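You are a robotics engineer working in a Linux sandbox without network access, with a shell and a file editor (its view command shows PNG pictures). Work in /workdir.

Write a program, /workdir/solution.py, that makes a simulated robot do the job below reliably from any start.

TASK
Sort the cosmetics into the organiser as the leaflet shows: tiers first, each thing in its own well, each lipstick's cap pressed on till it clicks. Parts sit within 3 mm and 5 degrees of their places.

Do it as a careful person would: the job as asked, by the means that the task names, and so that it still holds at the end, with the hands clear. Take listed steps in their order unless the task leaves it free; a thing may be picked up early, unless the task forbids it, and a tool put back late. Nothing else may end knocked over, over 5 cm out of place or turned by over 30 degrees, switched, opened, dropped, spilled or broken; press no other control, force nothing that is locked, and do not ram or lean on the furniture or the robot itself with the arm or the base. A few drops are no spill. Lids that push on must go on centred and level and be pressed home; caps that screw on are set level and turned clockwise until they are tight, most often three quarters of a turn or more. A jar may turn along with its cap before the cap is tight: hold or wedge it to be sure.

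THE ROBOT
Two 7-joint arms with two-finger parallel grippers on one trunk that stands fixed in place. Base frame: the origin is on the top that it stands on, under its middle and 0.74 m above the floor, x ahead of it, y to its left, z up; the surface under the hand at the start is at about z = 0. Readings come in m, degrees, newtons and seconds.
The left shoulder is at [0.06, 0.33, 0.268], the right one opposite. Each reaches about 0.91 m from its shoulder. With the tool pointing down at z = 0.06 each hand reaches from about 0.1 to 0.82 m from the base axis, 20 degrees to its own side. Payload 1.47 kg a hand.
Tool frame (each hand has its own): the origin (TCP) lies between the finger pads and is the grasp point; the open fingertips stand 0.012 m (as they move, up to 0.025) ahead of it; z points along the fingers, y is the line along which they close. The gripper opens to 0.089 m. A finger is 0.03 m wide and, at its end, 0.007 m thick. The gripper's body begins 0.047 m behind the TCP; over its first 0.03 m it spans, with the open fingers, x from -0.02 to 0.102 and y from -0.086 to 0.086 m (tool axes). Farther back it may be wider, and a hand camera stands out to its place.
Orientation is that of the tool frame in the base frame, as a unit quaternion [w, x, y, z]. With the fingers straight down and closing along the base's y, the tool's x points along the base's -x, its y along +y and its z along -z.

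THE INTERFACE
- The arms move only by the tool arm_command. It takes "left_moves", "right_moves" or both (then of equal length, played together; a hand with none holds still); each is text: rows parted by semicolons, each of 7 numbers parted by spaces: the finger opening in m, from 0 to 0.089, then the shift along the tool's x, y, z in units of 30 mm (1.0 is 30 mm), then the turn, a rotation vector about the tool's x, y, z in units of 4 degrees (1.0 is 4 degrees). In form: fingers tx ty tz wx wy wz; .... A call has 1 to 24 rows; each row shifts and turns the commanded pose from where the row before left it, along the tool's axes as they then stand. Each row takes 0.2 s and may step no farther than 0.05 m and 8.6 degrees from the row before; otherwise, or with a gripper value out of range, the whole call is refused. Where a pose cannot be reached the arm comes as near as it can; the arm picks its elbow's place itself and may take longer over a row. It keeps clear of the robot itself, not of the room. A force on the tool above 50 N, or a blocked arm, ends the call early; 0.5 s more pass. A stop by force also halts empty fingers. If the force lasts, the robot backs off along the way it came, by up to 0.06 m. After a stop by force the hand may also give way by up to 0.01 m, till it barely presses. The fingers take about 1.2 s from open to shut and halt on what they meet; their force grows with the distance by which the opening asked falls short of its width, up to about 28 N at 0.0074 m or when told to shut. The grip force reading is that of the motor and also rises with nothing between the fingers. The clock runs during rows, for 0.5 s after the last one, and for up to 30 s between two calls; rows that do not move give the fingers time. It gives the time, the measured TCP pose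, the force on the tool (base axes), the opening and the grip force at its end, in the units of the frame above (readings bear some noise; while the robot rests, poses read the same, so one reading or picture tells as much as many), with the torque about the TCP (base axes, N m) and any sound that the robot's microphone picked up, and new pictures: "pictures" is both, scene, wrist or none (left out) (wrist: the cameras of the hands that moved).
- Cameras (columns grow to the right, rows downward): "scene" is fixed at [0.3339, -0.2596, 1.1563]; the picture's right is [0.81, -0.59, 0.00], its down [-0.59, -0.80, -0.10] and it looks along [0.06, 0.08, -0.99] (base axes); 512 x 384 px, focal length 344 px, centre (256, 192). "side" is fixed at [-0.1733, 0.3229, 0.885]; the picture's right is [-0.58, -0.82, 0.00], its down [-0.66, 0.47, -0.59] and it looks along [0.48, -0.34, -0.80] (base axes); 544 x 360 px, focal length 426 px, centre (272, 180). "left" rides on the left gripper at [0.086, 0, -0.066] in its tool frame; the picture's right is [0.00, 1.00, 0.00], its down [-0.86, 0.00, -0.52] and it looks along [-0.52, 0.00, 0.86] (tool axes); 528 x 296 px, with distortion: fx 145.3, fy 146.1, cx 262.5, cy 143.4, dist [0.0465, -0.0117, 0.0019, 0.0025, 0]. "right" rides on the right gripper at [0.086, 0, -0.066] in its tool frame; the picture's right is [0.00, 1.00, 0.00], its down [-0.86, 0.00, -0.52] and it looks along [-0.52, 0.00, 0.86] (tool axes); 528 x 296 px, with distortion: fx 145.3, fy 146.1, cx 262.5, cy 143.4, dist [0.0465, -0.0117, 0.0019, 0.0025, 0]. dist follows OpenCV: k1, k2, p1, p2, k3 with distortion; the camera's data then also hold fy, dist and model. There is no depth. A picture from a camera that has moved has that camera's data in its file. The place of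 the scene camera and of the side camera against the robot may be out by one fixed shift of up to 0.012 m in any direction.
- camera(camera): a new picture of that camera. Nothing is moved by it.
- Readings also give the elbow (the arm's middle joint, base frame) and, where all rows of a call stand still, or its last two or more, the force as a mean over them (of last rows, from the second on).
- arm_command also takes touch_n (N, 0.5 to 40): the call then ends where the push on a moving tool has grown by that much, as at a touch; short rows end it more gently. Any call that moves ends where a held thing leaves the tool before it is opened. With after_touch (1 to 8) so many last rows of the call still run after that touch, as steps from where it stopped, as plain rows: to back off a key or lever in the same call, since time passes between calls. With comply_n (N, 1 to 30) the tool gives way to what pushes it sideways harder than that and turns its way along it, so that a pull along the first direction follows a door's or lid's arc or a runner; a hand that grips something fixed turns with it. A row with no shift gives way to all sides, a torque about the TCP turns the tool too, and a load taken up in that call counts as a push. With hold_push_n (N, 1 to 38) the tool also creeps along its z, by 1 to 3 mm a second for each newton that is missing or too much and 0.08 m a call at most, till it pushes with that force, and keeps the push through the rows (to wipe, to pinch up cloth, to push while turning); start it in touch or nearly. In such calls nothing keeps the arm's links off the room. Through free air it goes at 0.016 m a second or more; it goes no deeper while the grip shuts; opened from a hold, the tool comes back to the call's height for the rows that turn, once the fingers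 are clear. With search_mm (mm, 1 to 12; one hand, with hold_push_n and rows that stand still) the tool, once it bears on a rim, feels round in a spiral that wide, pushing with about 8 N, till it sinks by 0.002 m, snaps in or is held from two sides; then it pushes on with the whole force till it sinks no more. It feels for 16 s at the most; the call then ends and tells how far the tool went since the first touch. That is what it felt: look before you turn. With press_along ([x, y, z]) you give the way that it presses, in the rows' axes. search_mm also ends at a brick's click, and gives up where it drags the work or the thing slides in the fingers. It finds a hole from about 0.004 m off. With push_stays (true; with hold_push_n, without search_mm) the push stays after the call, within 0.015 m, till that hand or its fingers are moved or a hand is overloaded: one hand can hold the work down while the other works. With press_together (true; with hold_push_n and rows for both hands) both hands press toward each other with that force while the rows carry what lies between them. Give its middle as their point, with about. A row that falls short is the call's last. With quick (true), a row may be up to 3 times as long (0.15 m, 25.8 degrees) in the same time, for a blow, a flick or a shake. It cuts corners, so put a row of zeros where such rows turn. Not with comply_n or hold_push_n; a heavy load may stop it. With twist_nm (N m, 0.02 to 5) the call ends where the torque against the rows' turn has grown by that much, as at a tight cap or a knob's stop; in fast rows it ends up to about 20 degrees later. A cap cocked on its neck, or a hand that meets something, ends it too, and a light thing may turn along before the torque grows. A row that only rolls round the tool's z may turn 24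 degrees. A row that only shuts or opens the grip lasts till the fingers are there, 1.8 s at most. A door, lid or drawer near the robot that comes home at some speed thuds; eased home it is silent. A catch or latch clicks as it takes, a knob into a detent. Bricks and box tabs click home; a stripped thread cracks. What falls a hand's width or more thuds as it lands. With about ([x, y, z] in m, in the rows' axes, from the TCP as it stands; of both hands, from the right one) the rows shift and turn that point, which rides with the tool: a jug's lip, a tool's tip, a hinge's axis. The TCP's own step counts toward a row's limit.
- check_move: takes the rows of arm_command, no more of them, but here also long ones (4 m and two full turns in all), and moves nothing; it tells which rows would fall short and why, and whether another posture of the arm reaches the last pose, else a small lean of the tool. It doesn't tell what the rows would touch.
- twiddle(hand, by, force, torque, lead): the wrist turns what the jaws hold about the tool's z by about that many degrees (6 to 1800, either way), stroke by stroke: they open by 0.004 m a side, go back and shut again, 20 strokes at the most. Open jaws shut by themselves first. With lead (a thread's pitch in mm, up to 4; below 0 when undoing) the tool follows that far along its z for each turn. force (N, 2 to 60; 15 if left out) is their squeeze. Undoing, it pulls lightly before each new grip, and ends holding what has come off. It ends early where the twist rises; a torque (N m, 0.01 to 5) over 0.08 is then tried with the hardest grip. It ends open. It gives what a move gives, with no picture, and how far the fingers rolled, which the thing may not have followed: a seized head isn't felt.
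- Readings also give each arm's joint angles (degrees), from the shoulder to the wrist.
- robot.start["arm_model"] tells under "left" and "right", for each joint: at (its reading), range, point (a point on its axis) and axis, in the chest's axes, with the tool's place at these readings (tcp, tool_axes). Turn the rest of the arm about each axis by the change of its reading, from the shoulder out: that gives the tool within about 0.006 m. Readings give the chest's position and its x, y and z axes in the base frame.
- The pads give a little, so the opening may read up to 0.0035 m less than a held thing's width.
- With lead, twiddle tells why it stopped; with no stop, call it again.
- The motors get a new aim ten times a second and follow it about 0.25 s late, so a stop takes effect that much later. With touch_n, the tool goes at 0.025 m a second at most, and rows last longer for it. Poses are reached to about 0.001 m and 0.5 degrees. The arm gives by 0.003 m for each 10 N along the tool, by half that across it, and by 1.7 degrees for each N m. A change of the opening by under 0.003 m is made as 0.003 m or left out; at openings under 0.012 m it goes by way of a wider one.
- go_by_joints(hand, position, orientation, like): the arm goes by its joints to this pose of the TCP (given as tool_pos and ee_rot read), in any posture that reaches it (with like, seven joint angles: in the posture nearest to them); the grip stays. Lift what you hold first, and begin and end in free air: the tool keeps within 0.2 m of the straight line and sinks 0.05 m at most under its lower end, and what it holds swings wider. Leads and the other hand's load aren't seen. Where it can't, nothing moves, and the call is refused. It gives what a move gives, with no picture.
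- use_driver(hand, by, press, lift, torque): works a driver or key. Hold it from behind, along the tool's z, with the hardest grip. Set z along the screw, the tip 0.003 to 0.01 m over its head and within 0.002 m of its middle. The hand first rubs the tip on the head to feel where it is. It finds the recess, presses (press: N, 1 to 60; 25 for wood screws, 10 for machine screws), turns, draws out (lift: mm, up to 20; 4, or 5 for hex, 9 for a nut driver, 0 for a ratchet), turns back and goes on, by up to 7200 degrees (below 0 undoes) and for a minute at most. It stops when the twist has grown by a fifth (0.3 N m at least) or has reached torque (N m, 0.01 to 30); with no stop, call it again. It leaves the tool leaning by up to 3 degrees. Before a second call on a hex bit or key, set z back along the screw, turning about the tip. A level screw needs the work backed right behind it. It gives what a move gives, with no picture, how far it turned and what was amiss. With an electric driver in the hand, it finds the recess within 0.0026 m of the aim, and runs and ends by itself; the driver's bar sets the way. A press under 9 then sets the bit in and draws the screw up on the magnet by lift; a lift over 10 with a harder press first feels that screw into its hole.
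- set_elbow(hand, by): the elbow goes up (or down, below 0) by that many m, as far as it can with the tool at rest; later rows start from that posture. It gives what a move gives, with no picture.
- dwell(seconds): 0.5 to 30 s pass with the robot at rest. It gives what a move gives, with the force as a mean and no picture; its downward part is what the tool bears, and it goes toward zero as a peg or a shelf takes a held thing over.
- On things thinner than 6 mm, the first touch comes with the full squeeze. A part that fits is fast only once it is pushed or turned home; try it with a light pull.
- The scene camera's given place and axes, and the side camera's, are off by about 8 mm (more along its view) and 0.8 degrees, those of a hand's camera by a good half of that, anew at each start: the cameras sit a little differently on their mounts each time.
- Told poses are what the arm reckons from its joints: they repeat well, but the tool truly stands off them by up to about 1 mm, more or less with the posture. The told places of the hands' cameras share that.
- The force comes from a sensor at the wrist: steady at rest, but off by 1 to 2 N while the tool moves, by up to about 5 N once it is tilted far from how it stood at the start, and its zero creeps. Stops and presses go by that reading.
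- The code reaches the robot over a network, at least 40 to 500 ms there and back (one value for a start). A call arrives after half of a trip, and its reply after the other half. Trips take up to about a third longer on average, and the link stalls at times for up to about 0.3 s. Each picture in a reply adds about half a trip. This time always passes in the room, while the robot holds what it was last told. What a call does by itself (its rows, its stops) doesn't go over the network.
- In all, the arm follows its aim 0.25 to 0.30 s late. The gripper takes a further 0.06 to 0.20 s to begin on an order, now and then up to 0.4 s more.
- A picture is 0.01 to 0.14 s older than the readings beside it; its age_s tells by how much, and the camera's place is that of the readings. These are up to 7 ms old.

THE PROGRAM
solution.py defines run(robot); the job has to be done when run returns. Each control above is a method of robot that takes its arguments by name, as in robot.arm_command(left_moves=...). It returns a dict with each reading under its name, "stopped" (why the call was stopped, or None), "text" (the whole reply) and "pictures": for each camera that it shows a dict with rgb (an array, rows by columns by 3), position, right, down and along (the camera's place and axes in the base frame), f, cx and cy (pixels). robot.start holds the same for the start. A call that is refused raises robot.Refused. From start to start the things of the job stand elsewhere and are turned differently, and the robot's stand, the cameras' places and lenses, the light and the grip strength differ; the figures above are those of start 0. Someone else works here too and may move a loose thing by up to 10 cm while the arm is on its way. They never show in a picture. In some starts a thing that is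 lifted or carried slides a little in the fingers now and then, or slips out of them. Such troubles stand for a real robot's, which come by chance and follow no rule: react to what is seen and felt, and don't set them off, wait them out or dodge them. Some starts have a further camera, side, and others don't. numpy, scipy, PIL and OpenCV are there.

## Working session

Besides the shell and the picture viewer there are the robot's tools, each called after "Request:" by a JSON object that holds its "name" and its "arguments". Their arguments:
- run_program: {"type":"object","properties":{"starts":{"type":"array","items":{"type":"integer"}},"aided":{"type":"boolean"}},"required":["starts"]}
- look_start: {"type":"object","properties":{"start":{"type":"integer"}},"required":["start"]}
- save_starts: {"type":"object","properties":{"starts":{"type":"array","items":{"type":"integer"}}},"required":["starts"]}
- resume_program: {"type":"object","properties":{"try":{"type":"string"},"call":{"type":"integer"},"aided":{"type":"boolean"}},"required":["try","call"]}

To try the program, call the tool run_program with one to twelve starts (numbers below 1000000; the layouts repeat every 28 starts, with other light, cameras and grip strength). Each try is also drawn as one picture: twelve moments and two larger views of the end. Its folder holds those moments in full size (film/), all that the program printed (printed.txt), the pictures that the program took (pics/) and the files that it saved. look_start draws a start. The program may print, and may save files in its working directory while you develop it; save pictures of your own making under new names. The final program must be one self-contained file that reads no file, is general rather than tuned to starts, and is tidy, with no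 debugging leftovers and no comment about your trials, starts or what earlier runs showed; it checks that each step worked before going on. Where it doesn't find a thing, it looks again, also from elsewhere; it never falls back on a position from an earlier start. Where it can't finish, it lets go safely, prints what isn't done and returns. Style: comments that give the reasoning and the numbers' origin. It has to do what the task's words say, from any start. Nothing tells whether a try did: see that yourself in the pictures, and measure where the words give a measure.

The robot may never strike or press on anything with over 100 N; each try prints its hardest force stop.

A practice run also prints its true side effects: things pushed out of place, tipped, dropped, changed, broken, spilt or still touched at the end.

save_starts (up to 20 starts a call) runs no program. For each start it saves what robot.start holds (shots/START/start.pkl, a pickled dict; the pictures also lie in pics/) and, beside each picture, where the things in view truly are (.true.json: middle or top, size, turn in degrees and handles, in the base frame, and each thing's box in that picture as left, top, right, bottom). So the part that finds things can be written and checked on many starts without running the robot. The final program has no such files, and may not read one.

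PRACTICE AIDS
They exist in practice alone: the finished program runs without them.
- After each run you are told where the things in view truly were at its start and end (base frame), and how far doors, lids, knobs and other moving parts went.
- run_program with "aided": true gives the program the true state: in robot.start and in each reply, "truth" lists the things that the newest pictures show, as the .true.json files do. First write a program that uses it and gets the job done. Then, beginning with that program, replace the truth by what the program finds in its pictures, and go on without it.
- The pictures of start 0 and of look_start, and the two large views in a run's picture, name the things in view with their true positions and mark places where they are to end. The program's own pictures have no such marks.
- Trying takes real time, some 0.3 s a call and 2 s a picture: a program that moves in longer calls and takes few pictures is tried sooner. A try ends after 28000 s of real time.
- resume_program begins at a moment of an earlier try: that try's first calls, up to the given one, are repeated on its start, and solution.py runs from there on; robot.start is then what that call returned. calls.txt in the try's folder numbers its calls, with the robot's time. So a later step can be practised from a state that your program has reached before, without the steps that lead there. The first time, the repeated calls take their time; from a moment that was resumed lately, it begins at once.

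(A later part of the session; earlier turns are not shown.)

```bash
cd /workdir; cat src/b1_paints.py src/b2_shapes.py src/b3_things.py
```

```text
# ---------------------------------------------------------------------------------------------
# Colours. They are medians over many pictures, each balanced on the table's wood. The fourth
# figure is the scatter against that of the wood: small, glossy things mirror what is round them.
# ---------------------------------------------------------------------------------------------

PAINTS = {
    "wood": (150, 113, 86, 1), "ochre": (150, 112, 69, 1.2), "stone": (180, 168, 170, 1),
    "sky": (100, 135, 172, 1.5), "maroon": (62, 42, 50, 1.5), "paper": (188, 181, 190, 1),
    "red": (160, 45, 52, 2.2), "pink": (205, 130, 165, 1.8), "purple": (92, 52, 122, 2.2),
    "red bullet": (100, 35, 42, 2.2), "pink bullet": (135, 70, 94, 2),
    "purple bullet": (74, 38, 62, 2.2), "gold": (115, 102, 66, 2),
    "yellow": (145, 111, 48, 2), "aloe": (62, 90, 62, 2.2), "green": (46, 120, 48, 2.2),
    "navy": (33, 33, 76, 2.2), "silver": (103, 105, 115, 1.3), "rose": (99, 65, 87, 1.6),
    "rust": (130, 61, 53, 1.6), "black": (39, 39, 44, 1.5), "peach": (150, 112, 91, 1.2),
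    "teal": (50, 98, 110, 2), "orange": (130, 65, 45, 2.2), "blue": (49, 85, 164, 2),
    "beige": (100, 74, 61, 1.3), "white": (150, 141, 152, 1), "grey": (80, 88, 102, 1.3),
}
GLOSSY = ("red", "pink", "purple", "rose", "teal", "orange", "grey", "black")
BACKGROUNDS = ("wood", "ochre", "stone", "sky", "maroon")
# Colours are compared by brightness, warmth and greenness, taken from logarithms so that shade
# changes the first alone. Their tables are so fine that the wood spans a few cells each way.
COLOUR_AXES = np.array([[1 / 3, 1 / 3, 1 / 3], [0.5, 0, -0.5], [-0.5, 1, -0.5]])
COLOUR_START, COLOUR_STEP = np.array([2.6, -1, -0.9]), np.array([0.2, 0.03, 0.02])
COLOUR_CELLS = 17, 66, 90
BLACK_LEVEL = 8.0


def colour_codes(logs):
    cells = np.clip((logs @ COLOUR_AXES.T - COLOUR_START) / COLOUR_STEP + 0.5,
                    0, np.subtract(COLOUR_CELLS, 1)).astype(int)
    return np.ravel_multi_index(np.moveaxis(cells, -1, 0), COLOUR_CELLS)


def colour_odds(red, green, blue, scatter):
    """The log likelihood of every colour code for a paint, in light or shade, pale or deep."""
    middle = COLOUR_AXES @ np.log(np.add([red, green, blue], BLACK_LEVEL))
    away = np.indices(COLOUR_CELLS).reshape(3, -1).T * COLOUR_STEP + COLOUR_START - middle
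    paler = 0.11 * scatter * middle * [0, 1, 1]
    spread = np.diag([0.36, 0.042 * scatter, 0.021 * scatter]) ** 2 + np.outer(paler, paler)
    squares = (away @ np.linalg.inv(spread) * away).sum(1)
    return -5.5 * np.log1p(squares / 8) - 0.5 * np.log(np.linalg.det(spread))


def colour_evidence():
    """From -1 to 1: how much more a colour looks like a paint than like anything behind it."""
    odds = {name: colour_odds(*paint) for name, paint in PAINTS.items()}
    for name in GLOSSY:       # seen steeply from above, their sides half mirror the blue tray
        for part in (0.25, 0.5):
            blend = (1 - part) * np.array(PAINTS[name][:3]) + part * np.array(PAINTS["sky"][:3])
            odds[name] = np.maximum(odds[name], colour_odds(*blend * (1 - 0.9 * part), 1.8))
    table = {"any": 0 * odds["wood"]}
    for name in PAINTS:
        rivals = [odds[other] for other in BACKGROUNDS
                  if other != name and not (other == "stone" and name in ("paper", "white"))]
        table[name] = np.tanh((odds[name] - np.maximum(np.max(rivals, 0), 0.5)) / 3)
    table.update({"not " + name: -table[name] for name in BACKGROUNDS + ("paper",)})
    return {name: k for k, name in enumerate(table)}, np.array(list(table.values()), np.float32)


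PAINT_INDEX, EVIDENCE = colour_evidence()

# ---------------------------------------------------------------------------------------------
# Shapes
# ---------------------------------------------------------------------------------------------

class Shape:
    """A solid swept round an outline, which is a point for round things or else a rectangle.

    The profile goes up the outside and over the top. Its rows are (offset from the outline,
    height, colour from there to the next row). With a crimp, the outline is drawn out along x
    toward the top, as on a tube. Marks are further edges, each a pair of points and tangents.
    A border is a band so wide round the top's outline that must not have the top's colour.
    """

    CELL, APRON = 0.5, 40.0     # the grid of the distance table, and how far it reaches out

    def __init__(self, profile, half=(0, 0), corner=0, crimp=0, marks=(), border=0):
        self.half, self.corner, self.crimp = np.array(half, float), corner, crimp
        self.rows = np.array([row[:2] for row in profile], float)
        self.paints = [row[2] for row in profile[:-1]]
        self.height = self.rows[:, 1].max()
        self.radius = self.rows[:, 0].max()
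        self.round = not self.half.any()
        self.reach = np.hypot(np.linalg.norm(self.half) + self.radius + crimp, self.height / 2)
        self.spacing = 3.0 if self.round else 8.0
        self._make_skin(border)
        self._make_edges(marks)
        self._make_table()

    def _half_at(self, z):
        drawn = np.interp(z, [self.rows[-3, 1], self.height], [0, self.crimp]) if self.crimp else 0
        return self.half[0] + drawn, self.half[1]

    def ring(self, offset, z, count=None, spacing=None):
        """Evenly spaced points round the solid, and their level normals."""
        corner = max(self.corner + offset, 0.01)
        angles = np.radians(np.add.outer([0, 90, 180, 270], np.linspace(0, 90, 19))).ravel()
        normals = np.c_[np.cos(angles), np.sin(angles)]
        signs = np.repeat([[1, 1], [-1, 1], [-1, -1], [1, -1]], 19, axis=0)
        loop = np.c_[signs * (np.add(self._half_at(z), offset) - corner) + corner * normals, normals]
        loop = np.r_[loop, loop[:1]]
        along = np.r_[0, np.cumsum(np.linalg.norm(np.diff(loop[:, :2], axis=0), axis=1))]
        count = count or max(3, round(along[-1] / spacing))
        stops = (np.arange(count) + 0.5) / count * along[-1]
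        x, y, nx, ny = (np.interp(stops, along, column) for column in loop.T)
        return np.c_[x, y, np.full(count, z)], unit(np.c_[nx, ny, np.zeros(count)])

    def _make_skin(self, border):
        """Points spread over the surface, each with its normal, its area and its paint."""
        spacing = 4.5 if self.round else self.half.min() / 3.5
        skin, bands = [], list(zip(self.rows, self.rows[1:], self.paints))
        if border:
            bands.append((np.array([border, self.height]), np.array([1, self.height]),
                          "not " + self.paints[-1]))
        for start, end, paint in bands:
            length, (out, up) = np.linalg.norm(end - start), unit(end - start)
            count = max(1, round(length / spacing))
            for offset, z in start + np.outer((np.arange(count) + 0.5) / count, end - start):
                points, level = self.ring(offset, z, spacing=spacing)
                area = np.linalg.norm(points[1] - points[0]) * length / count
                skin.append(np.c_[points, level * up + [0, 0, -out],
                                  np.tile([area, PAINT_INDEX[paint]], (len(points), 1))])
        skin = np.vstack(skin)
        self.skin, self.normals = skin[:, :3], skin[:, 3:6]
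        self.areas, self.skin_paints = skin[:, 6], skin[:, 7].astype(int)

    def _make_edges(self, marks):
        """Rings where the paint changes or the profile bends, and the marks."""
        edges, ways = list(marks), unit(np.diff(self.rows, axis=0))
        for k in range(len(self.rows) - 1):
            if self.rows[k, 0] + self.half.min() > 0 and (
                    k == 0 or self.paints[k] != self.paints[k - 1] or ways[k] @ ways[k - 1] < 0.8):
                points, level = self.ring(*self.rows[k], spacing=self.spacing)
                edges.append((points, np.cross([0, 0, 1], level)))
        self.edge_points, self.edge_tangents = (np.vstack(part) for part in zip(*edges))
        rings = np.array([self.ring(*row, count=48)[0] for row in self.rows])
        self.hull = rings[:, ::2].reshape(-1, 3)
        tall = (np.diff(self.rows[:, 1]) > 2.5) & self.round
        self.walls = rings[:-1][tall], rings[1:][tall]

    def _make_table(self):
        """The signed distance from the surface, over offset and height."""
        self.origin = np.array([-self.half.min(), -self.APRON])
        size = ((np.array([self.radius, self.height]) + self.APRON - self.origin) / self.CELL)
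        inside = np.zeros(size[::-1].astype(int), np.uint8)
        outline = np.r_[[[self.origin[0], self.rows[0, 1]]], self.rows]
        cv2.fillPoly(inside, [np.round((outline - self.origin) / self.CELL).astype(np.int32)], 1)
        self.table = self.CELL * (cv2.distanceTransform(1 - inside, cv2.DIST_L2, 5)
                                  - cv2.distanceTransform(inside, cv2.DIST_L2, 5) + inside)

    def offset(self, points):
        half_x, half_y = self._half_at(points[..., 2])
        x, y = abs(points[..., 0]) - half_x + self.corner, abs(points[..., 1]) - half_y + self.corner
        return (np.hypot(np.maximum(x, 0), np.maximum(y, 0))
                + np.minimum(np.maximum(x, y), 0) - self.corner)

    def distance(self, points):
        cells = (np.stack([self.offset(points), points[..., 2]], -1) - self.origin) / self.CELL
        kept = np.clip(np.round(cells), 0, np.subtract(self.table.shape[::-1], 1)).astype(int)
        beyond = np.maximum(abs(cells - kept).max(-1) - 0.5, 0)
        return self.table[kept[..., 1], kept[..., 0]] + self.CELL * beyond

    def edges(self, eye):
        """Edge points and tangents as seen from the eye: the fixed ones and the walls' outline."""
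        lower, upper = self.walls
        across = np.roll(lower + upper, -1, axis=1) - np.roll(lower + upper, 1, axis=1)
        facing = (np.cross(across, upper - lower) * (eye - lower)).sum(-1)
        following = np.roll(facing, -1, axis=1)
        points, tangents = [self.edge_points], [self.edge_tangents]
        for wall, k in zip(*np.nonzero(facing * following < 0)):
            part = facing[wall, k] / (facing[wall, k] - following[wall, k])
            line = line_mark(*((1 - part) * ring[wall, k] + part * ring[wall, (k + 1) % 48]
                               for ring in (lower, upper)), spacing=self.spacing)
            points.append(line[0])
            tangents.append(line[1])
        return np.vstack(points), np.vstack(tangents)


def line_mark(start, end, spacing):
    way = np.subtract(end, start)
    count = max(1, round(np.linalg.norm(way) / spacing))
    return start + np.outer((np.arange(count) + 0.5) / count, way), np.tile(unit(way), (count, 1))


def circle_mark(x, z, radius):
    angles = np.linspace(0, 2 * np.pi, 20, endpoint=False)
    out = np.c_[np.cos(angles), np.sin(angles), 0 * angles]
    return [x, 0, z] + radius * out, np.cross([0, 0, 1], out)


class Body:
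    """A thing of the job: its shape, and its pose once it has been found."""

    def __init__(self, name, shape, holder=None, seat=None):
        self.name, self.shape = name, shape
        self.holder, self.seat = holder, seat    # the body that it belongs in, and its pose in that
        self.pose = None
        self.doubt = 4.0                         # how far the pose may be out
        self.last_place = None                   # where it was when it went missing
        self.done = False

    def centre(self, pose=None):
        return transform(self.pose if pose is None else pose, np.array([0, 0, self.shape.height / 2]))

    def top(self):
        return transform(self.pose, self.shape.hull)[:, 2].max()

    def distance(self, points):
        return self.shape.distance(transform(inverse(self.pose), points))

    def upright(self):
        return self.pose[2, 2] > 0.9

    def home(self):
        return self.holder.pose @ self.seat


# ---------------------------------------------------------------------------------------------
# The things of the job. Sizes were measured in close pictures from the hand cameras, and the
# wells' depths by touch. Which thing goes where is read off the leaflet.
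# ---------------------------------------------------------------------------------------------

def bottle(*rows, crimp=0):
    """A round thing from (radius, height, colour) rows, closed at the foot and on top."""
    return Shape([(0, 0, rows[0][2]), *rows, (0, rows[-1][1])], crimp=crimp)


def lipstick(paint):
    bullet = paint + " bullet"
    return bottle((10.5, 0, paint), (10.5, 34, paint), (7.8, 34, "any"), (7.8, 52, "any"),
                  (5.9, 52, bullet), (5.8, 62, bullet), (1.8, 70, bullet))


def cap(paint):
    """Its foot is its mouth."""
    return Shape([(0, 0, "any"), (10.5, 0, paint), (10.5, 40.5, paint), (9, 42, paint), (0, 42)])


COSMETICS = {
    "tube": bottle((13, 0, "red"), (13, 22, "yellow"), (0.8, 98, "yellow"), crimp=16),
    "aloe": bottle((17.5, 0, "aloe"), (17.5, 83, "green"), (13.5, 87, "green"), (13.5, 112, "green")),
    "mascara": bottle((9.5, 0, "navy"), (9.5, 61, "any"), (9.5, 96, "silver")),
    "blusher": bottle((11.7, 0, "rose"), (11.7, 50, "any"), (11.4, 64, "rust"), (10.2, 65, "rust"),
                      (15.6, 88.5, "rust"), (12.7, 97.3, "rust"), (7.6, 102, "rust")),
    "kabuki": bottle((15, 0, "black"), (15, 34, "any"), (15, 48, "peach"), (13.6, 48.8, "peach"),
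                     (19.5, 71.5, "peach"), (15.8, 79, "peach"), (10, 83, "peach")),
    "cologne": bottle((12.5, 0, "teal"), (12.5, 45.6, "teal"), (8.7, 50.4, "any"), (8.7, 72, "silver")),
    "primer": bottle((14, 0, "orange"), (14, 56, "orange"), (10.5, 60.3, "blue"), (10.5, 84, "blue")),
    "foundation": bottle((16, 0, "beige"), (16, 52, "beige"), (11.6, 57, "black"), (11.6, 86, "black")),
    "milk": bottle((18, 0, "white"), (18, 58.3, "white"), (13, 63.6, "white"), (13, 84, "white")),
    "red lipstick": lipstick("red"),
    "pink lipstick": lipstick("pink"),
    "purple lipstick": lipstick("purple"),
    "glitter": bottle((15.5, 0, "rose"), (15.5, 22.4, "gold"), (15.5, 37, "gold")),
    "wax": bottle((18.5, 0, "grey"), (18.5, 25.5, "black"), (18.5, 40, "black")),
}

# How far over its foot the fingertips take each thing, best first: high enough to stay out of
# the well, and where the pads meet a straight part. Brushes are taken by their handles.
TIP_HEIGHTS = {
    "tube": (50, 58), "aloe": (91, 60), "mascara": (68, 45), "blusher": (35, 60), "kabuki": (22, 50),
    "cologne": (53, 28), "primer": (63, 36), "foundation": (62, 32), "milk": (42, 66),
    "lipstick": (20,), "glitter": (20,), "wax": (22,), "cap": (20,),
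}

# Each tier: its height, its wells' depth, its slot's y in the base, and its wells from left to
# right. In a tier's frame, and the base's, x runs to the right and the labels face -y.
TIERS = {
    "low tier": (25, 16, -50.6, ["red lipstick", "pink lipstick", "purple lipstick", "glitter", "wax"]),
    "middle tier": (40, 20, 0.0, ["cologne", "primer", "foundation", "milk"]),
    "high tier": (55, 21, 50.6, ["tube", "aloe", "mascara", "blusher", "kabuki"]),
}
WELL_PLAY = 0.7        # a well's radius over that of its thing's foot
BASE_FLOOR = 10.0
CAP_SEAT = 34.0        # a cap's mouth over its lipstick's foot, once it has clicked


def wells(names):
    return zip(np.linspace(-97.5, 97.5, len(names)), names)


def tier(height, names):
    return Shape([(0, 0, "ochre"), (0, height, "ochre"), (-23, height)], half=(125, 23),
                 marks=[circle_mark(x, height, COSMETICS[name].rows[1, 0] + WELL_PLAY)
                        for x, name in wells(names)])


BASE = Shape([(0, 0, "stone"), (0, 22, "stone"), (-9, 22, "stone"), (-9, BASE_FLOOR, "stone"),
              (-83.2, BASE_FLOOR)], half=(134.8, 83.2), border=30,
             marks=[line_mark((-115, y, 22), (115, y, 22), 10) for y in (-26.8, -23.8, 23.8, 26.8)])
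BLUE_TRAY = Shape([(-5, 0, "sky"), (0, 26, "sky"), (-5, 26, "sky"), (-10, 3, "sky"), (-80, 3)],
                  half=(144, 80), corner=32, border=30)
DARK_TRAY = Shape([(-3, 0, "maroon"), (0, 14, "maroon"), (-4, 14, "maroon"), (-7, 4, "maroon"), (-74, 4)],
                  half=(138.5, 74), corner=23, border=30)
# The leaflet is the face of a slab that takes in its stand. It leans back by 30.
LEAFLET = Shape([(0, 0, "any"), (0, 100, "paper"), (-150, 100)], half=(210, 150))
LEAFLET_REST = shift(z=130) @ turn(x=60) @ shift(z=-100)
# The robot's own camera mast and the feet of its arms.
MAST, ARM_FOOT = bottle((45, 0, "any"), (45, 600, "any")), bottle((65, 0, "any"), (65, 330, "any"))
```

```bash
cd /workdir; cat src/c_vision.py
```

```text
# ---------------------------------------------------------------------------------------------
# Seeing
# ---------------------------------------------------------------------------------------------

RAY_STOPS = np.r_[2.5, 4, np.arange(6, 40, 3), np.arange(42, 190, 6)]


class View:
    """One picture of a hand camera, undistorted, with the place that it was taken from."""

    def __init__(self, arm):
        picture = arm.reply["pictures"][arm.side]
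        self.arm, self.width = arm, arm.width()
        self.lens = np.array([[picture["f"], 0, picture["cx"]],
                              [0, picture["fy"], picture["cy"]], [0, 0, 1]])
        self.size = picture["rgb"].shape[1::-1]
        maps = cv2.initUndistortRectifyMap(self.lens, np.array(picture["dist"]), None, self.lens,
                                           self.size, cv2.CV_32FC1)
        self.rgb = cv2.remap(picture["rgb"], *maps, cv2.INTER_CUBIC, borderMode=cv2.BORDER_REPLICATE)
        self.framed = ((maps[0] > 2) & (maps[0] < self.size[0] - 3)
                       & (maps[1] > 2) & (maps[1] < self.size[1] - 3))
        # The camera's axes are told with more digits than the tool's.
        axes = Rotation.from_matrix(np.transpose(
            [picture[key] for key in ("right", "down", "along")])).as_matrix()
        self.tool = make_pose(arm.pose()[:3, 3], axes @ CAMERA[:3, :3].T)
        # In logarithms an edge is as strong in shadow as in light.
        self.smooth = cv2.GaussianBlur(self.rgb.astype(np.float32), (0, 0), 0.7)
        self.logs = np.log(self.smooth + 20)
        across, down = (cv2.Sobel(self.logs, -1, *order, scale=1 / 8) for order in ((1, 0), (0, 1)))
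        self.grain = np.stack([(across ** 2 - down ** 2).sum(-1), 2 * (across * down).sum(-1)], -1)
        self.refresh()

    def aim(self):
        self.camera = self.tool @ self.arm.mount
        self.eye = self.camera[:3, 3]
        self.matrix = self.lens @ inverse(self.camera)[:3]

    def refresh(self):
        """Works out what depends on the camera's mount and tint."""
        self.aim()
        self.codes = colour_codes(np.log((self.smooth + BLACK_LEVEL) * self.arm.tint))
        hidden = np.pad(~self.framed[3:-3, 3:-3], 3, constant_values=True).astype(np.uint8)
        hand = finger_balls(self.width)
        pixels, depths = self.project(transform(self.tool, hand[:, :3]))
        for pixel, depth, radius in zip(pixels, depths, hand[:, 3]):
            size = radius * self.lens[0, 0] / depth + self.arm.doubt
            cv2.circle(hidden, (round(pixel[0]), round(pixel[1])), round(size), 1, -1)
        housing = self.project(transform(self.tool, np.array([[37.0, 0, -52]])))[0][0, 1]
        hidden[int(housing - 2 * self.arm.doubt):] = 1
        self.clear = hidden == 0

    def project(self, points):
        seen = points @ self.matrix[:, :3].T + self.matrix[:, 3]
        depths = np.maximum(seen[..., 2], 10)
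        return np.where(seen[..., 2:] > 10, seen[..., :2] / depths[..., None], -99), depths

    def cells(self, points):
        """The row and column that each point falls on; what is outside falls on the frame."""
        pixels = self.project(points)[0] + 0.5
        return (np.clip(pixels[..., 1], 0, self.size[1] - 1).astype(int),
                np.clip(pixels[..., 0], 0, self.size[0] - 1).astype(int))

    def light(self, points):
        """The median brightness at the points, as a logarithm."""
        return np.median(np.log((self.smooth[self.cells(points)] + BLACK_LEVEL)).mean(1))

    def normals(self, points, tangents):
        way = unit(self.project(points + 0.1 * tangents)[0] - self.project(points)[0])
        return np.stack([way[..., 1], -way[..., 0]], -1)


def white_balance(views):
    """The gains that give the table its usual colour: it is the commonest one near that."""
    grid = np.stack(np.meshgrid(np.arange(100, 560, 12), np.arange(-700, 600, 12), [0]), -1)
    samples = []
    for view in views:
        cells = view.cells(grid)
        near = np.linalg.norm(grid - view.eye, axis=-1) < 500
        samples.append(np.log(view.smooth[cells][view.clear[cells] & near] + BLACK_LEVEL))
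    away = np.vstack(samples) - np.log(np.add(PAINTS["wood"][:3], BLACK_LEVEL))
    hues, cast = away - away.mean(1, keepdims=True), np.zeros(3)
    for width in (0.15, 0.1, 0.07, 0.05, 0.05):
        weights = np.exp(-0.5 * ((hues - cast) ** 2).sum(1) / width ** 2)
        cast = np.average(hues, 0, weights)
    return np.exp(-np.average(away, 0, weights))


def bare_table(views, points):
    """From -1 to 1: how sure it is that wood shows at these points, in the two best views."""
    evidence = [np.full(points.shape[:-1], -1.0)] * 2
    for view in views:
        cells = view.cells(points)
        near = np.linalg.norm(points - view.eye, axis=-1) < 650
        evidence.append(np.where(view.clear[cells] & near,
                                 EVIDENCE[PAINT_INDEX["wood"], view.codes[cells]], -1))
    return np.sort(evidence, axis=0)[-2:].mean(0)


def rough_mount(views):
    """The camera's place to 2 mm, from where the open fingers stand in its pictures.

    The black fingers are all that is dark in every picture. Points just inside their outline
    are compared with points just outside it, for each shift of the camera.
    """
    light = np.percentile([view.logs.mean(2) for view in views], 80, axis=0)
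    light = np.minimum(light, np.median(light) - 0.3).astype(np.float32)
    view = views[0]
    y, z = view.width / 2 + 0.6, fingertip(view.width)
    corners = [(-14, y, z - 36), (-14, y, z - 2), (14, y + 0.5, z - 1.2),
               (14, y + 6, z - 1.2), (15.5, y + 7.5, z - 20)]
    points, tangents = (np.vstack(part) for part in zip(*(
        line_mark(start, end, 2.0) for start, end in zip(corners, corners[1:]))))
    points, tangents = np.r_[points, points * [1, -1, 1]], np.r_[tangents, tangents * [-1, 1, -1]]
    points = transform(view.tool, points)
    across = view.normals(points, tangents @ view.tool[:3, :3].T)
    grid = np.stack(np.meshgrid(*[np.arange(-6, 7)] * 3), -1).reshape(-1, 1, 3)
    best = np.zeros(3)
    for step in (3.0, 1.0, 0.25):
        shifts = best + step * grid
        pixels = view.project(points - shifts @ view.camera[:3, :3].T)[0]
        outside, inside = (cv2.remap(light, (pixels + side * (1 + step) * across).astype(np.float32),
                                     None, cv2.INTER_LINEAR) for side in (1, -1))
        best = shifts[(outside - inside).sum(1).argmax(), 0]
    return view.arm.mount @ shift(*best)


def transform_all(poses, points):
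    return points @ poses[:, :3, :3].transpose(0, 2, 1) + poses[:, None, :3, 3]


class Sighting:
    """The parts of a body that a view would show if the body stood at about this pose."""

    def __init__(self, view, body, pose, others):
        self.view, self.body, self.pose, shape = view, body, pose, body.shape
        eye = transform(inverse(pose), view.eye)
        centre = body.centre(pose)
        way = unit(view.eye - centre)
        self.blockers = [other for other in others if other is not body and np.linalg.norm(
            np.cross(way, other.centre() - centre)) < shape.reach + other.shape.reach]
        facing = (shape.normals * unit(eye - shape.skin)).sum(1)
        chosen = np.nonzero(facing > 0.15)[0]
        chosen = chosen[self._visible(shape.skin[chosen])]
        self.skin, self.paints = shape.skin[chosen], shape.skin_paints[chosen]
        depths = view.project(transform(pose, self.skin))[1]
        self.pixel_counts = (shape.areas * facing)[chosen] * (view.lens[0, 0] / depths) ** 2
        points, tangents = shape.edges(eye)
        chosen = self._visible(points)
        self.points, self.tangents = points[chosen], tangents[chosen]
        self.across = view.normals(transform(pose, self.points), self.tangents @ pose[:3, :3].T)
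        self.scale = view.lens[0, 0] / np.maximum(
            np.linalg.norm(eye - self.points, axis=1), 100)        # pixels per mm

    def _visible(self, local):
        points = transform(self.pose, local)
        visible = self.view.clear[self.view.cells(points)] & (points[:, 2] > -20)
        rays = points[:, None] + RAY_STOPS[:, None] * unit(self.view.eye - points)[:, None]
        own = transform(inverse(self.pose), rays[visible])
        visible[visible] = self.body.shape.distance(own).min(1) > -0.7
        for other in self.blockers:
            visible[visible] = other.distance(rays[visible]).min(1) > 1.0
        return visible

    def rate(self, poses):
        """For each pose: the sums of colour and of edge evidence, and their weights."""
        view = self.view
        cells = view.cells(transform_all(poses, self.skin))
        colour = (EVIDENCE[self.paints, view.codes[cells]] * view.clear[cells]) @ self.pixel_counts
        cells = view.cells(transform_all(poses, self.points))
        x, y = self.across.T
        power = np.maximum((view.grain[cells] * np.c_[x * x - y * y, 2 * x * y]).sum(-1), 0)
        edge = (power / (power + EDGE_POWER) * view.clear[cells]) @ self.scale ** 2
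        return np.array([colour, edge]), np.array([self.pixel_counts.sum(), (self.scale ** 2).sum()])

    def measure(self, pose, reach):
        """Finds each edge point's edge within so many pixels, to a fraction of a pixel.

        Gives the points in the body's frame, the pixels found, their normals and their weights.
        """
        view, points = self.view, transform(pose, self.points)
        pixels = view.project(points)[0]
        across = view.normals(points, self.tangents @ pose[:3, :3].T)
        steps = np.arange(-reach - 1, reach + 1.01, 0.5)
        strip = (pixels[:, None, None] + steps[:, None, None] * across[:, None, None]
                 + np.array([-0.8, 0, 0.8])[:, None] * (across @ [[0, 1], [-1, 0]])[:, None, None])
        strip = strip.reshape(len(points), -1, 2).astype(np.float32)
        values = cv2.remap(view.logs, strip, None, cv2.INTER_CUBIC)
        values = np.exp(0.7 * values).reshape(len(points), len(steps), 3, 3).mean(2)
        slope = np.linalg.norm(values[:, 2:] - values[:, :-2], axis=2)
        before, at, after, steps = slope[:, :-2], slope[:, 1:-1], slope[:, 2:], steps[2:-2]
        merit = ((at > before) & (at >= after)) * np.sqrt(at) * np.exp(-1.4 * (steps / reach) ** 2)
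        best = np.arange(len(points)), merit.argmax(1)
        before, at, after = before[best], at[best], after[best]
        offsets = steps[best[1]] + 0.25 * (before - after) / np.minimum(before - 2 * at + after, -1e-6)
        contrast = at / (0.7 * np.linalg.norm(values[:, len(steps) // 2 + 2], axis=1) / np.sqrt(3))
        weights = np.clip(contrast / 0.12 - 0.15, 0, 1) * (merit[best] > 0)
        return self.points, pixels + offsets[:, None] * across, across, weights


EDGE_POWER = 0.05 ** 2


def sightings(views, body, pose, others, most=8):
    """Sightings from the nearest views that show some of the body."""
    centre = body.centre(pose)
    found = []
    for view in sorted(views, key=lambda view: np.linalg.norm(view.eye - centre)):
        hull = transform(pose, body.shape.hull)
        if len(found) < most and view.clear[view.cells(hull)].mean() > 0.15:
            sighting = Sighting(view, body, pose, others)
            if len(sighting.points) >= 8:
                found.append(sighting)
    return found


def likeness(seen, poses):
    """How well the pictures agree with each pose: colour from -1 to 1 and edges from 0 to 1."""
    if not seen:
        return np.zeros((2, len(poses)))
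    sums, weights = (sum(part) for part in zip(*(sighting.rate(poses) for sighting in seen)))
    return sums / (weights + [30, 3])[:, None]       # a glimpse of a few pixels counts for little


def twists(values):
    """Poses from rows of a shift and a rotation vector."""
    poses = np.tile(np.eye(4), (len(values), 1, 1))
    poses[:, :3, 3] = values[:, :3]
    poses[:, :3, :3] = Rotation.from_rotvec(np.radians(values[:, 3:])).as_matrix()
    return poses


def twist(values):
    return twists(values[None])[0]


def spread_out(cells, yaws):
    """A pose at every cell for every yaw."""
    return twists(np.c_[np.repeat(cells, len(yaws), axis=0), np.zeros((len(cells) * len(yaws), 2)),
                        np.tile(yaws, len(cells))])


def spins(body, pose):
    """Whether turning the body about an upright changes its look."""
    return not body.shape.round or body.shape.crimp > 0 or abs(pose[2, 2]) < 0.9


def on_table(body, pose, span):
    """The freedom of a body that rests on something level: a frame, and how far the body may be
    out along and about that frame's axes."""
    yaw = min(np.degrees(span / (body.shape.crimp or body.shape.reach)), 40) * spins(body, pose)
    return shift(*body.centre(pose)), np.array([span, span, 0, 0, 0, yaw])


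def settle(seen, pose, freedom):
    """The likest pose within a freedom, by grids that grow finer."""
    frame, spans = freedom
    grid = np.stack(np.meshgrid(*[np.arange(-3, 4) if span else [0] for span in spans]), -1)
    best, steps = np.zeros(6), spans / 3
    while True:
        values = best + grid.reshape(-1, 6) * steps
        poses = frame @ twists(values) @ (inverse(frame) @ pose)
        colour, edge = likeness(seen, poses)
        # Coarse steps may straddle an edge. Of two poses that look alike the nearer one wins.
        k = (colour + edge * min(1.5, 3 / steps[:3].max())
             - 0.02 * ((values / (spans + 1e-9)) ** 2).sum(1)).argmax()
        if steps[:3].max() < 1:
            return poses[k]
        best, steps = values[k], steps / 2.2


def slopes_of(view, points, across):
    """How each edge point's pixel moves along its normal as the point moves."""
    pixels, depths = view.project(points)
    rows = view.matrix[:, :3]
    return (across @ rows[:2] - np.outer((across * pixels).sum(1), rows[2])) / depths[:, None], pixels


def twist_rows(slopes, points, frame):
    """The same for a shift (mm) and a turn (degrees) of the points in this frame."""
    moments = np.radians(np.cross(points - frame[:3, 3], slopes))
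    return np.c_[slopes @ frame[:3, :3], moments @ frame[:3, :3]]


def adjust(seen, freedoms, calibrate=False):
    """Moves bodies till their edges fit best. freedoms maps each body to its freedom.

    The cameras move on their mounts as well: freely and for good in a calibration, otherwise a
    little and for this fit alone, so that far and slanting edges count for no more than is due.
    """
    arms = list(dict.fromkeys(sighting.view.arm for sighting in seen))
    order = {thing: 6 * k + np.arange(6) for k, thing in enumerate([*freedoms, *arms])}
    play = np.repeat([3, 1] if calibrate else [0.3, 0.15], 3)
    sigmas = np.concatenate([sigma for _, sigma in freedoms.values()] + [play] * len(arms))
    starts, mounts = {body: body.pose for body in freedoms}, {arm: arm.mount for arm in arms}

    def aim(values):
        for arm in arms:
            arm.mount = mounts[arm] @ twist((values * sigmas)[order[arm]])
        for sighting in seen:
            sighting.view.aim()

    values = np.zeros(len(sigmas))
    for number, reach in enumerate((2.5, 2, 1.5)):
        edges = [sighting.measure(sighting.body.pose, reach) for sighting in seen]
        for tolerance in (4, 1.5, 0.6) if number == 0 else (0.5, 0.35):
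            normal, pull = np.eye(len(sigmas)), -values
            for sighting, (local, found, across, weights) in zip(seen, edges):
                view, body = sighting.view, sighting.body
                points = transform(body.pose, local)
                slopes, pixels = slopes_of(view, points, across)
                misses = ((found - pixels) * across).sum(1)
                weights = weights / (1 + (misses / tolerance) ** 2)
                columns = np.r_[order[body], order[view.arm]]
                rows = np.c_[twist_rows(slopes, points, freedoms[body][0]),
                             -twist_rows(slopes, points, view.camera)] * sigmas[columns]
                # Neighbouring points err together, so each counts as if 0.7 pixels out.
                normal[np.ix_(columns, columns)] += rows.T * weights @ rows / 0.7 ** 2
                pull[columns] += rows.T * weights @ misses / 0.7 ** 2
            values = values + np.linalg.solve(normal, pull)
            for body, (frame, _) in freedoms.items():
                body.pose = frame @ twist((values * sigmas)[order[body]]) @ inverse(frame) @ starts[body]
            aim(values)
    if not calibrate:
        aim(0 * values)


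def candidates(views, body, rest, cells, yaws, count):
    """The few places among the cells (x, y, z of the floor) that look most like the body.

    rest is the body's pose over a cell. First the upright over each cell is tested for any of
    the body's colours, then the best cells are tested with its whole skin at every turn.
    """
    shape = body.shape
    top = transform(rest, shape.hull)[:, 2].max()
    palette = EVIDENCE[[PAINT_INDEX[paint] for paint in set(shape.paints) - {"any"}]].max(0)
    probes = cells[:, None] + np.outer([0.35, 0.6, 0.9], [0, 0, top])
    sums, weights = 0, 0.3
    for view in views:
        at = view.cells(probes)
        weight = view.clear[at] * (300 / np.linalg.norm(probes - view.eye, axis=-1)) ** 4
        sums, weights = sums + (palette[view.codes[at]] * weight).sum(1), weights + weight.sum(1)
    cells = cells[np.argsort(-sums / weights)[:min(1500, 12000 // len(yaws))]]
    places = spread_out(cells, yaws)
    poses = places @ rest
    few = np.searchsorted(np.cumsum(shape.areas), (np.arange(90) + 0.5) / 90 * shape.areas.sum())
    points = transform_all(poses, shape.skin[few]).astype(np.float32)
    normals = (shape.normals[few] @ poses[:, :3, :3].transpose(0, 2, 1)).astype(np.float32)
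    sums, weights = 0, 2.0
    for view in views:
        at, way = view.cells(points), view.eye.astype(np.float32) - points
        length = np.sqrt(np.einsum("ijk,ijk->ij", way, way))
        weight = view.clear[at] * np.maximum(np.einsum("ijk,ijk->ij", normals, way), 0) / length
        weight *= (300 / length) ** 3
        sums = sums + (EVIDENCE[shape.skin_paints[few], view.codes[at]] * weight).sum(1)
        weights = weights + weight.sum(1)
    merits, best = sums / weights, []
    apart = 1.5 * max(shape.half.min(), shape.radius)
    while len(best) < count and merits.max() > -0.5:
        k = merits.argmax()
        best.append(poses[k])
        merits[np.linalg.norm(places[:, :3, 3] - places[k, :3, 3], axis=1) < apart] = -1
    return best
```

```bash
cd /workdir; cat src/e_scene.py src/f_plan.py
```

```text
# ---------------------------------------------------------------------------------------------
# Finding things
# ---------------------------------------------------------------------------------------------

def grid_points(xs, ys, step):
    return np.stack(np.meshgrid(np.arange(*xs, step), np.arange(*ys, step), [0.0]), -1).reshape(-1, 3)


def standing(shape):
    return np.eye(4)


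def upside_down(shape):
    return shift(z=shape.height) @ turn(x=180)


def lying(shape):
    """The pose of a round thing on its side, with its middle over the origin."""
    foot = shape.rows[shape.rows[:, 1] < 1, 0].max()
    tilt = np.degrees(np.arctan(((shape.rows[:, 0] - foot) / np.maximum(shape.rows[:, 1], 1)).max()))
    if shape.crimp:       # a tube tips toward its thin end
        foot, tilt = foot + 1.5, -4
    return shift(-shape.height / 2, 0, foot) @ turn(y=90 - tilt) @ turn(z=90 * (shape.crimp > 0))


def reversed_pose(body, pose):
    """The same place, turned half round an upright."""
    centre = body.centre(pose)
    return shift(*centre) @ turn(z=180) @ shift(*-centre) @ pose


class Scene:
    """Where all things are, as far as the pictures have shown."""

    REACHED = (90, 720), (-800, 620)     # the part of the table that a hand can get to

    def __init__(self, shoulders):
        self.leaflet, self.base = Body("leaflet", LEAFLET), Body("base", BASE)
        self.trays = [Body("blue tray", BLUE_TRAY), Body("dark tray", DARK_TRAY)]
        self.robot = [Body("robot", shape) for shape in (MAST, ARM_FOOT, ARM_FOOT)]
        for body, place in zip(self.robot, [(0, 0)] + shoulders):
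            body.pose = shift(*place[:2])
        self.tiers, self.cosmetics, self.caps = [], [], []
        for name, (height, depth, y, names) in TIERS.items():
            self.tiers.append(Body(name, tier(height, names), self.base, shift(0, y, BASE_FLOOR)))
            row = [Body(name, COSMETICS[name], self.tiers[-1], shift(x, 0, height - depth))
                   for x, name in wells(names)]
            # Short things go first, since the hand has to come lowest for them.
            self.cosmetics = sorted(row, key=lambda body: body.shape.height) + self.cosmetics
        for body in self.cosmetics:
            if body.name.endswith("lipstick"):
                paint = body.name.split()[0]
                self.caps.append(Body(paint + " cap", cap(paint), body, shift(z=CAP_SEAT)))
        self.parts = self.tiers + self.cosmetics + self.caps
        self.clutter = np.zeros((0, 3))      # points on the table where something else may stand

    def known(self):
        return [body for body in [self.leaflet, self.base] + self.robot + self.trays + self.parts
                if body.pose is not None]

    def floor(self, points):
        """The height of what a loose thing would rest on at these points."""
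        heights = np.zeros(len(points))
        for tray in self.trays:
            if tray.pose is not None:
                inside = tray.shape.offset(transform(inverse(tray.pose), points)) < 0
                heights[inside] = tray.shape.rows[-1, 1]
        return heights

    def judge(self, views, body, pose, span):
        """Settles a guess. Gives its merit, the sum of both likenesses, and its pose."""
        others = self.known()
        for span in (span, 3):
            pose = settle(sightings(views, body, pose, others, 5), pose, on_table(body, pose, span))
        return likeness(sightings(views, body, pose, others), pose[None]).sum(), pose

    def refine(self, views, bodies, calibrate=False):
        """Fits bodies at rest to the nearest views of each camera."""
        bodies, others = [body for body in bodies if body.pose is not None], self.known()
        cameras = [[view for view in views if view.arm.side == side] for side in ("left", "right")]
        adjust([seen for body in bodies for own in cameras
                for seen in sightings(own, body, body.pose, others)],
               {body: on_table(body, body.pose, 4) for body in bodies}, calibrate)
        for body in bodies:
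            body.doubt = 0.6

    def guesses(self, views, body, rest, cells, count, step):
        """The likest places among the cells, best first, each with its merit."""
        shape = body.shape
        cells = np.c_[cells[:, :2], self.floor(cells) if shape.round else cells[:, 2]]
        for other in self.known():
            if other is not body and other not in self.trays:
                cells = cells[other.distance(cells + [0, 0, 9]) > (6 if shape.round else 15)]
        whole_turn = shape.round and abs(rest[2, 2]) < 0.9
        yaws = np.arange(0, 360 if whole_turn else 180, 15) if spins(body, rest) else [0]
        found = [self.judge(views, body, pose, step)
                 for pose in (candidates(views, body, rest, cells, yaws, count) if len(cells) else [])]
        return sorted(found, key=lambda guess: -guess[0])

    def find_leaflet(self, views):
        """Its footprint has bare wood before it and on both sides. It faces the robot."""
        line = np.linspace(0, 1, 12)[:, None]
        sides = [((-200, -75, 0) + line * (400, 0, 0), np.array([0, -9, 0]))] + [
            ((210 * way, -65, 0) + line * (0, 120, 0), np.array([9 * way, 0, 0])) for way in (-1, 1)]
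        probes = np.vstack([points + way * out for way in (1, -1) for points, out in sides])
        bare = bare_table(views, grid_points((0, 1100), (-1100, 1100), 4.0)).reshape(550, 275)
        poses = spread_out(grid_points((450, 800), (-700, 500), 8.0), np.arange(-106, -73, 2))
        x, y, _ = np.round(transform_all(poses, probes) / 4).astype(int).T
        outside, inside = bare[y + 275, x].reshape(2, -1, len(poses)).mean(1)
        if (outside - inside).max() > 0.8:
            self.leaflet.pose = poses[(outside - inside).argmax()] @ LEAFLET_REST

    def find_fixed(self, views):
        if self.leaflet.pose is None:
            self.find_leaflet(views)
        for body in [self.base] + self.trays:
            if body.pose is None:
                cells = grid_points(*self.REACHED, 24.0)
                if self.base.pose is not None:       # the trays are at hand, unlike other work
                    cells = cells[np.linalg.norm(cells - self.base.centre(), axis=1) < 620]
                found = self.guesses(views, body, np.eye(4), cells, 5, 24)
                if found and found[0][0] > 1.0:
                    pose = found[0][1]       # its front, -y, is toward the robot
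                    body.pose = pose if pose[0, 1] > 0 else pose @ turn(z=180)

    def share_out(self, offers, least):
        """Gives each body the best place offered to it, surest first, and no place to two."""
        for merit, body, pose in sorted(offers, key=lambda offer: -offer[0]):
            if body.pose is None and merit > least:
                core = transform(pose, body.shape.skin * [0.6, 0.6, 1])
                if all(other.distance(core).min() > -1 for other in self.parts if other.pose is not None):
                    body.pose = pose
                    note('found', body.name, merit, pose[:3, 3], pose[2, 2])  # DEV

    def ways(self, views, body, pose):
        """A tier looks much the same turned round, or a well further along."""
        found = [self.judge(views, body, way, 6) for way in (pose, reversed_pose(body, pose))]
        pitch = np.diff([x for x, _ in wells(TIERS[body.name][3])])[0]
        return found + [self.judge(views, body, way @ shift(x=x), 6) for merit, way in found
                        for x in (-pitch, pitch) if merit > 0.8]

    def find_tiers(self, views, cells):
        """The tiers look alike; their heights and their wells' sizes tell which, and which way."""
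        for count, least in ((4, 1.3), (10, 1.0), (10, 1.0)):
            self.share_out([(merit, body, way) for body in self.tiers if body.pose is None
                            for first, pose in self.guesses(views, body, np.eye(4), cells, count, 14)[:4]
                            if first > 0.5 for merit, way in self.ways(views, body, pose)], least)

    def find_round(self, views, bodies, cells, least, rests):
        """A doubtful find is taken only after a wider search, with the sure ones out of the way."""
        for count, margin in ((4, 0.25), (14, 0)):
            self.share_out([(merit, body, pose) for body in bodies if body.pose is None for rest in rests
                            for merit, pose in self.guesses(views, body, rest(body.shape), cells, count, 5)],
                           least + margin)

    def face_labels(self):
        """In the trays the labels face the tray's front. Knowing that keeps them to the front."""
        for body in self.cosmetics:
            for tray in self.trays:
                if body.pose is not None and tray.pose is not None and body.upright() and (
                        tray.shape.offset(transform(inverse(tray.pose), body.centre())) < 0):
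                    yaw = heading(tray.pose[:3, 0]) - heading(body.pose[:3, 0])
                    body.pose = body.pose @ turn(z=180 * round(yaw / 180) if body.shape.crimp else yaw)

    def note_clutter(self, views):
        points = grid_points((0, 820), (-900, 720), 12.0)
        points = points[bare_table(views, points) < 0]
        for body in self.known():
            points = points[body.distance(points) > 15]
        self.clutter = points

    def clutter_distance(self, points):
        return np.min(np.linalg.norm(points[:, None, :2] - self.clutter[:, :2], axis=2), 1, initial=999)

    def free_spots(self, body):
        """Places on the bare table, with the room round each."""
        spots = grid_points((170, 590), (-720, 570), 30.0)
        room = np.min([other.distance(spots + [0, 0, 10]) for other in self.known() if other is not body]
                      + [self.clutter_distance(spots)], axis=0)
        free = (room > 50) & (self.floor(spots) == 0)
        return spots[free], room[free]
# ---------------------------------------------------------------------------------------------
# Choosing how to hold a thing
# ---------------------------------------------------------------------------------------------

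PAD_LENGTH, PAD_HALF_WIDTH = 36.0, 15.5
LEAST_PLAY, MOST_PLAY = 2.5, 6.0     # between an open finger and the thing
LEAN = 35.0      # a lying thing is taken 55 off the upright, and stood up at 35 the other way


class Hold:
    """A way to hold a body, given by the pose of the fingertips in the body's frame."""

    def __init__(self, body, tips, cost=0.0):
        points = transform(inverse(tips), body.shape.skin)
        points = abs(points[points[:, 2] < 2])
        on_pads = (points[:, 0] < PAD_HALF_WIDTH) & (points[:, 2] < PAD_LENGTH)
        self.width = 2 * np.max(points[on_pads, 1], initial=0)
        self.span = 2 * np.max(points[:, 1], initial=0)      # what the open fingers have to pass
        self.tool, self.cost = tips @ shift(z=-fingertip(self.width)), cost


def upright_holds(body):
    """From above. A lean gets the wrist away from the shoulder, or the hand from a tall thing."""
    if body.shape.round:
        heights = TIP_HEIGHTS.get(body.name) or TIP_HEIGHTS[body.name.split()[-1]]
        places = [((0, 0, z), 1.5 * rank) for rank, z in enumerate(heights)]
    else:         # a tier is taken by its top 11, which stands over its neighbour's
        places = [((x, 0, body.shape.height - 11), abs(x) / 15) for x in (0, -30, 30, -60, 60)]
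    yaws = range(0, 360, 180 if spins(body, np.eye(4)) else 15)
    return [Hold(body, shift(z=PAD_HALF_WIDTH * np.sin(np.radians(abs(lean))))
                 @ tool_pose(place, yaw, lean), cost + abs(lean) / 6)
            for lean in (0, -18, 18) for place, cost in places for yaw in yaws]


def unrolled(pose):
    """The turn about a lying body's own axis that points its x down."""
    return turn(z=heading(-pose[2, :2]))


def across_holds(body):
    """From above, across a lying body or else by its ends; the tips stay 3 over the floor."""
    middle, centre, holds = body.shape.height / 2, body.centre(), []
    depth = min((lying(body.shape) @ shift(z=middle))[2, 3] - 3, 12)
    for lean, yaw in itertools.product((0, -25, 25, -45), range(0, 360, 90 if middle < 30 else 180)):
        slant = np.sin(np.radians(lean))
        tips = tool_pose(centre, heading(body.pose[:3, 2]) + yaw, lean) @ shift(x=-10 * slant)
        tips[2, 3] = centre[2] - depth + PAD_HALF_WIDTH * abs(slant)
        holds.append(Hold(body, inverse(body.pose) @ tips, yaw % 180 / 45 + abs(lean) / 8))
    return holds


def leaning_hold(body, frame):
    """Slanting, from the end that the frame's z points to; its x is down when the body lies.

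    The tips' lower corners stay 3 over the floor both when it lies and when it stands.
    """
    rise = 15.5 - (lying(body.shape) @ shift(z=19))[2, 3]
    return Hold(body, frame @ tool_pose((-max(rise, 0), 0, 19), 0, LEAN))


def hand_balls(opening):
    return np.r_[finger_balls(opening), HOUSING]


def loaded_balls(body, grip, width):
    hull = transform(grip, body.shape.hull)
    return np.r_[hand_balls(width), np.c_[hull, np.zeros(len(hull))]]


class Planner:
    """Weighs tool poses by the room round the hand and by how well the arm reaches them."""

    def __init__(self, scene, arms):
        self.scene, self.arms = scene, arms
        self.working = arms[0]       # the other arm waits out of the way
        self.tried = []              # arms and tool poses that have come to nothing

    def room(self, poses, balls, ignored):
        """The least distance from the balls, at any of the poses, to anything on the table."""
        points = transform_all(np.array(poses), balls[:, :3]).reshape(-1, 3)
        radii, least = np.tile(balls[:, 3], len(poses)), 99.0
        for body in self.scene.known():
            if body not in ignored:
                near = np.linalg.norm(points - body.centre(), axis=1) < body.shape.reach + radii + 20
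                least = np.min(body.distance(points[near]) - radii[near], initial=least)
        return least

    def raised(self, pose, balls, held=None):
        """The pose over this one at which the balls pass over all that stands on the table."""
        tops = [body.top() for body in self.scene.parts if body.pose is not None and body is not held]
        # The tallest thing, 116 high, may stand anywhere if someone has moved it.
        lowest = (transform(pose, balls[:, :3])[:, 2] - balls[:, 3]).min()
        return shift(z=max(max(tops + [116]) + 18 - lowest, 0)) @ pose

    def finger_room(self, tool, body, hold, under):
        """The room for the hand, opened as little as will do, on its way down to this pose."""
        opening = hold.span + 2 * LEAST_PLAY
        balls = hand_balls(opening)
        balls[:-len(HOUSING), 2] += 0.5 * (fingertip(hold.width) - fingertip(opening))
        # The tips work 2 or 3 over the floor on purpose, so what is under them isn't counted.
        return self.room([shift(z=z) @ tool for z in (4, 25, 50, 80, 120)], balls, (body, under))

    def opening(self, tool, body, hold, under=None):
        """Shares the room evenly between the inside and the outside of the fingers."""
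        play = (self.finger_room(tool, body, hold, under) + LEAST_PLAY) / 2
        return hold.span + 2 * np.clip(play, LEAST_PLAY, MOST_PLAY)

    def stance(self, arm, tool, body, hold, under=None):
        """The cost of working on the body at this tool pose, coming down from above."""
        if (np.linalg.norm(tool[:2, 3] - arm.shoulder[:2]) > 860
                or (transform(tool, HOUSING[:, :3])[:, 2] - HOUSING[:, 3]).min() < 8):
            return np.inf
        room = self.finger_room(tool, body, hold, under)
        low = arm.posture(tool) if room > 1.2 else None
        high = None if low is None else arm.posture(
            self.raised(tool, loaded_balls(body, inverse(hold.tool), hold.width), body))
        if high is None:
            return np.inf
        foot = (tool @ inverse(hold.tool))[:3, 3] + [0, 0, 20]
        sight = np.linspace(foot, transform(tool, CAMERA[:3, 3]), 16)
        hidden = self.room([np.eye(4)], np.c_[sight, np.full(16, 6)], (body, under)) < 0
        spare = np.min([np.minimum(q - arm.limits[:, 0], arm.limits[:, 1] - q) for q in (low, high)], 0)
        stretch = np.maximum(0, [75, 35] - np.minimum(low, high)[[3, 5]]).sum()
        failures = sum(other is arm and np.less(gap(pose, tool), (8, 20)).all() for other, pose in self.tried)
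        return (max(0, 10 - room) ** 2 / 8 + 1.5 * hidden + abs(low[[2, 4]]).sum() / 60
                + np.maximum(0, 25 - spare).sum() / 10 + stretch / 5 + 3 * failures)

    def choose(self, body, holds, goals, arms=None, under=None, in_hand=False):
        """The cheapest arm, hold and goal, and their cost. Goals come as (pose, cost)."""
        costs, best, least = {}, None, np.inf

        def stance(arm, pose, hold, under):
            key = arm, round(hold.span), (np.round(pose @ hold.tool, 1) + 0.0).tobytes()
            if key not in costs:
                costs[key] = self.stance(arm, pose @ hold.tool, body, hold, under)
            return costs[key]

        goals = sorted(goals, key=lambda goal: goal[1])
        for hold, arm in itertools.product(holds, arms or self.arms):
            cost = hold.cost + (arm is not self.working)
            if cost < least and not in_hand:
                cost += stance(arm, body.pose, hold, None)
            for goal, extra in goals:
                if cost + extra >= least:
                    break
                total = cost + extra + stance(arm, goal, hold, under)
                if total < least:
                    best, least = (arm, hold, goal), total
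        return best, least

    def homeward(self, body):
        """Into its place, with the label to the front if the fingers have room for that."""
        turns = [0] if not body.shape.round else range(0, 360, 180 if body.shape.crimp else 15)
        goals = [(body.home() @ turn(z=yaw), 4.0 * (yaw > 0 and body not in self.scene.caps))
                 for yaw in turns]
        return self.choose(body, upright_holds(body), goals, under=body.holder)

    def spots(self, body, count):
        """For each arm, the best free spots with their cost: roomy, handy and near the base."""
        spots, room = self.scene.free_spots(body)
        chosen = []
        for arm in self.arms:
            reach = np.linalg.norm(spots[:, :2] - arm.shoulder[:2], axis=1)
            costs = (np.maximum(0, 110 - room) / 10 + np.maximum(0, abs(reach - 450) - 150) / 20
                     + np.linalg.norm(spots - self.scene.base.centre(), axis=1) / 150)
            for _ in range(count):
                if costs.min(initial=np.inf) < np.inf:
                    chosen.append((spots[costs.argmin()], costs.min()))
                    costs[np.linalg.norm(spots - chosen[-1][0], axis=1) < 100] = np.inf
        return chosen

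    def resting_poses(self, body, rest):
        """Poses on the free spots at which the body itself has room, with their cost."""
        skin = np.c_[body.shape.hull, np.zeros(len(body.shape.hull))]
        goals = [(shift(*spot) @ turn(z=yaw) @ rest, cost) for spot, cost in self.spots(body, 4)
                 for yaw in range(0, 360, 30)]
        return [goal for goal in goals if self.room([goal[0]], skin, (body,)) > 20
                and self.scene.clutter_distance(transform(goal[0], body.shape.hull)).min() > 20]

    def aside(self, body, holds, rest, **options):
        return self.choose(body, holds, self.resting_poses(body, rest), **options)

    def relay(self, body):
        """To a spot from where it can be taken home, by the other arm or with another hold."""
        place, goals = body.pose, []
        for spot, cost in self.spots(body, 2):
            for yaw in range(0, 360, 360 if body.shape.round else 45):
                body.pose = shift(*spot) @ turn(z=yaw)
                skin = np.c_[body.shape.hull, np.zeros(len(body.shape.hull))]
                if self.room([body.pose], skin, (body,)) > 20:
                    cost = cost + self.homeward(body)[1]
                    goals += [(body.pose @ turn(z=yaw), cost)
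                              for yaw in range(0, 360, 30 if body.shape.round else 360)]
        body.pose = place
        return self.choose(body, upright_holds(body), goals)

    def laying(self, body, holds, roll):
        """Lays the body where the leaning hand can get at its top; roll's x is to point down."""
        rest, hold = lying(body.shape), leaning_hold(body, roll)
        goals = [(goal, cost + min(self.stance(arm, goal @ hold.tool, body, hold) for arm in self.arms))
                 for goal, cost in self.resting_poses(body, rest @ unrolled(rest) @ inverse(roll))]
        return self.choose(body, holds, goals)

    def righting(self, body):
        """The next move toward standing: upside down it is laid over, lying it is stood up."""
        if body.pose[2, 2] < -0.9:
            rolls = [turn(z=yaw) for yaw in range(0, 360, 180 if body.shape.crimp else 30)]
            holds = [leaning_hold(body, roll @ shift(z=body.shape.height) @ turn(x=180)) for roll in rolls]
            k = np.argmin([min(self.stance(arm, body.pose @ hold.tool, body, hold) for arm in self.arms)
                           for hold in holds])
            return self.laying(body, [holds[k]], rolls[k])
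        roll = unrolled(body.pose)
        direct = self.aside(body, [leaning_hold(body, roll)], np.eye(4))
        if direct[1] < 12:
            return direct
        return min(self.laying(body, across_holds(body), roll), direct, key=lambda plan: not plan[0])

    def camera_bearing(self):
        return heading(self.working.pose()[:3, 0])

    def vantage(self, point, bearing, slope, distances, target=None):
        """An arm and a tool pose whose camera looks down on the point from this bearing."""
        arms, balls = sorted(self.arms, key=lambda arm: arm is not self.working), hand_balls(WIDEST)
        for distance, arm, swing, aside in itertools.product(
                distances, arms, (0, 20, -20), (0, 60, -60)):
            eye = point + distance * (turn(z=bearing + swing) @ turn(y=-slope))[:3, 0]
            tool = tool_pose(eye, bearing + swing + aside + 180) @ shift(*-CAMERA[:3, 3])
            sight = np.c_[np.linspace(point, eye, 24)[2:], np.full(22, 4)]
            if (self.room([shift(z=z) @ tool for z in (0, 40, 80)], balls, ()) > 8
                    and (target is None or self.room([np.eye(4)], sight, (target,)) > 0)
                    and all(arm.posture(pose) is not None for pose in (tool, self.raised(tool, balls)))):
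                return arm, tool
        return None
```

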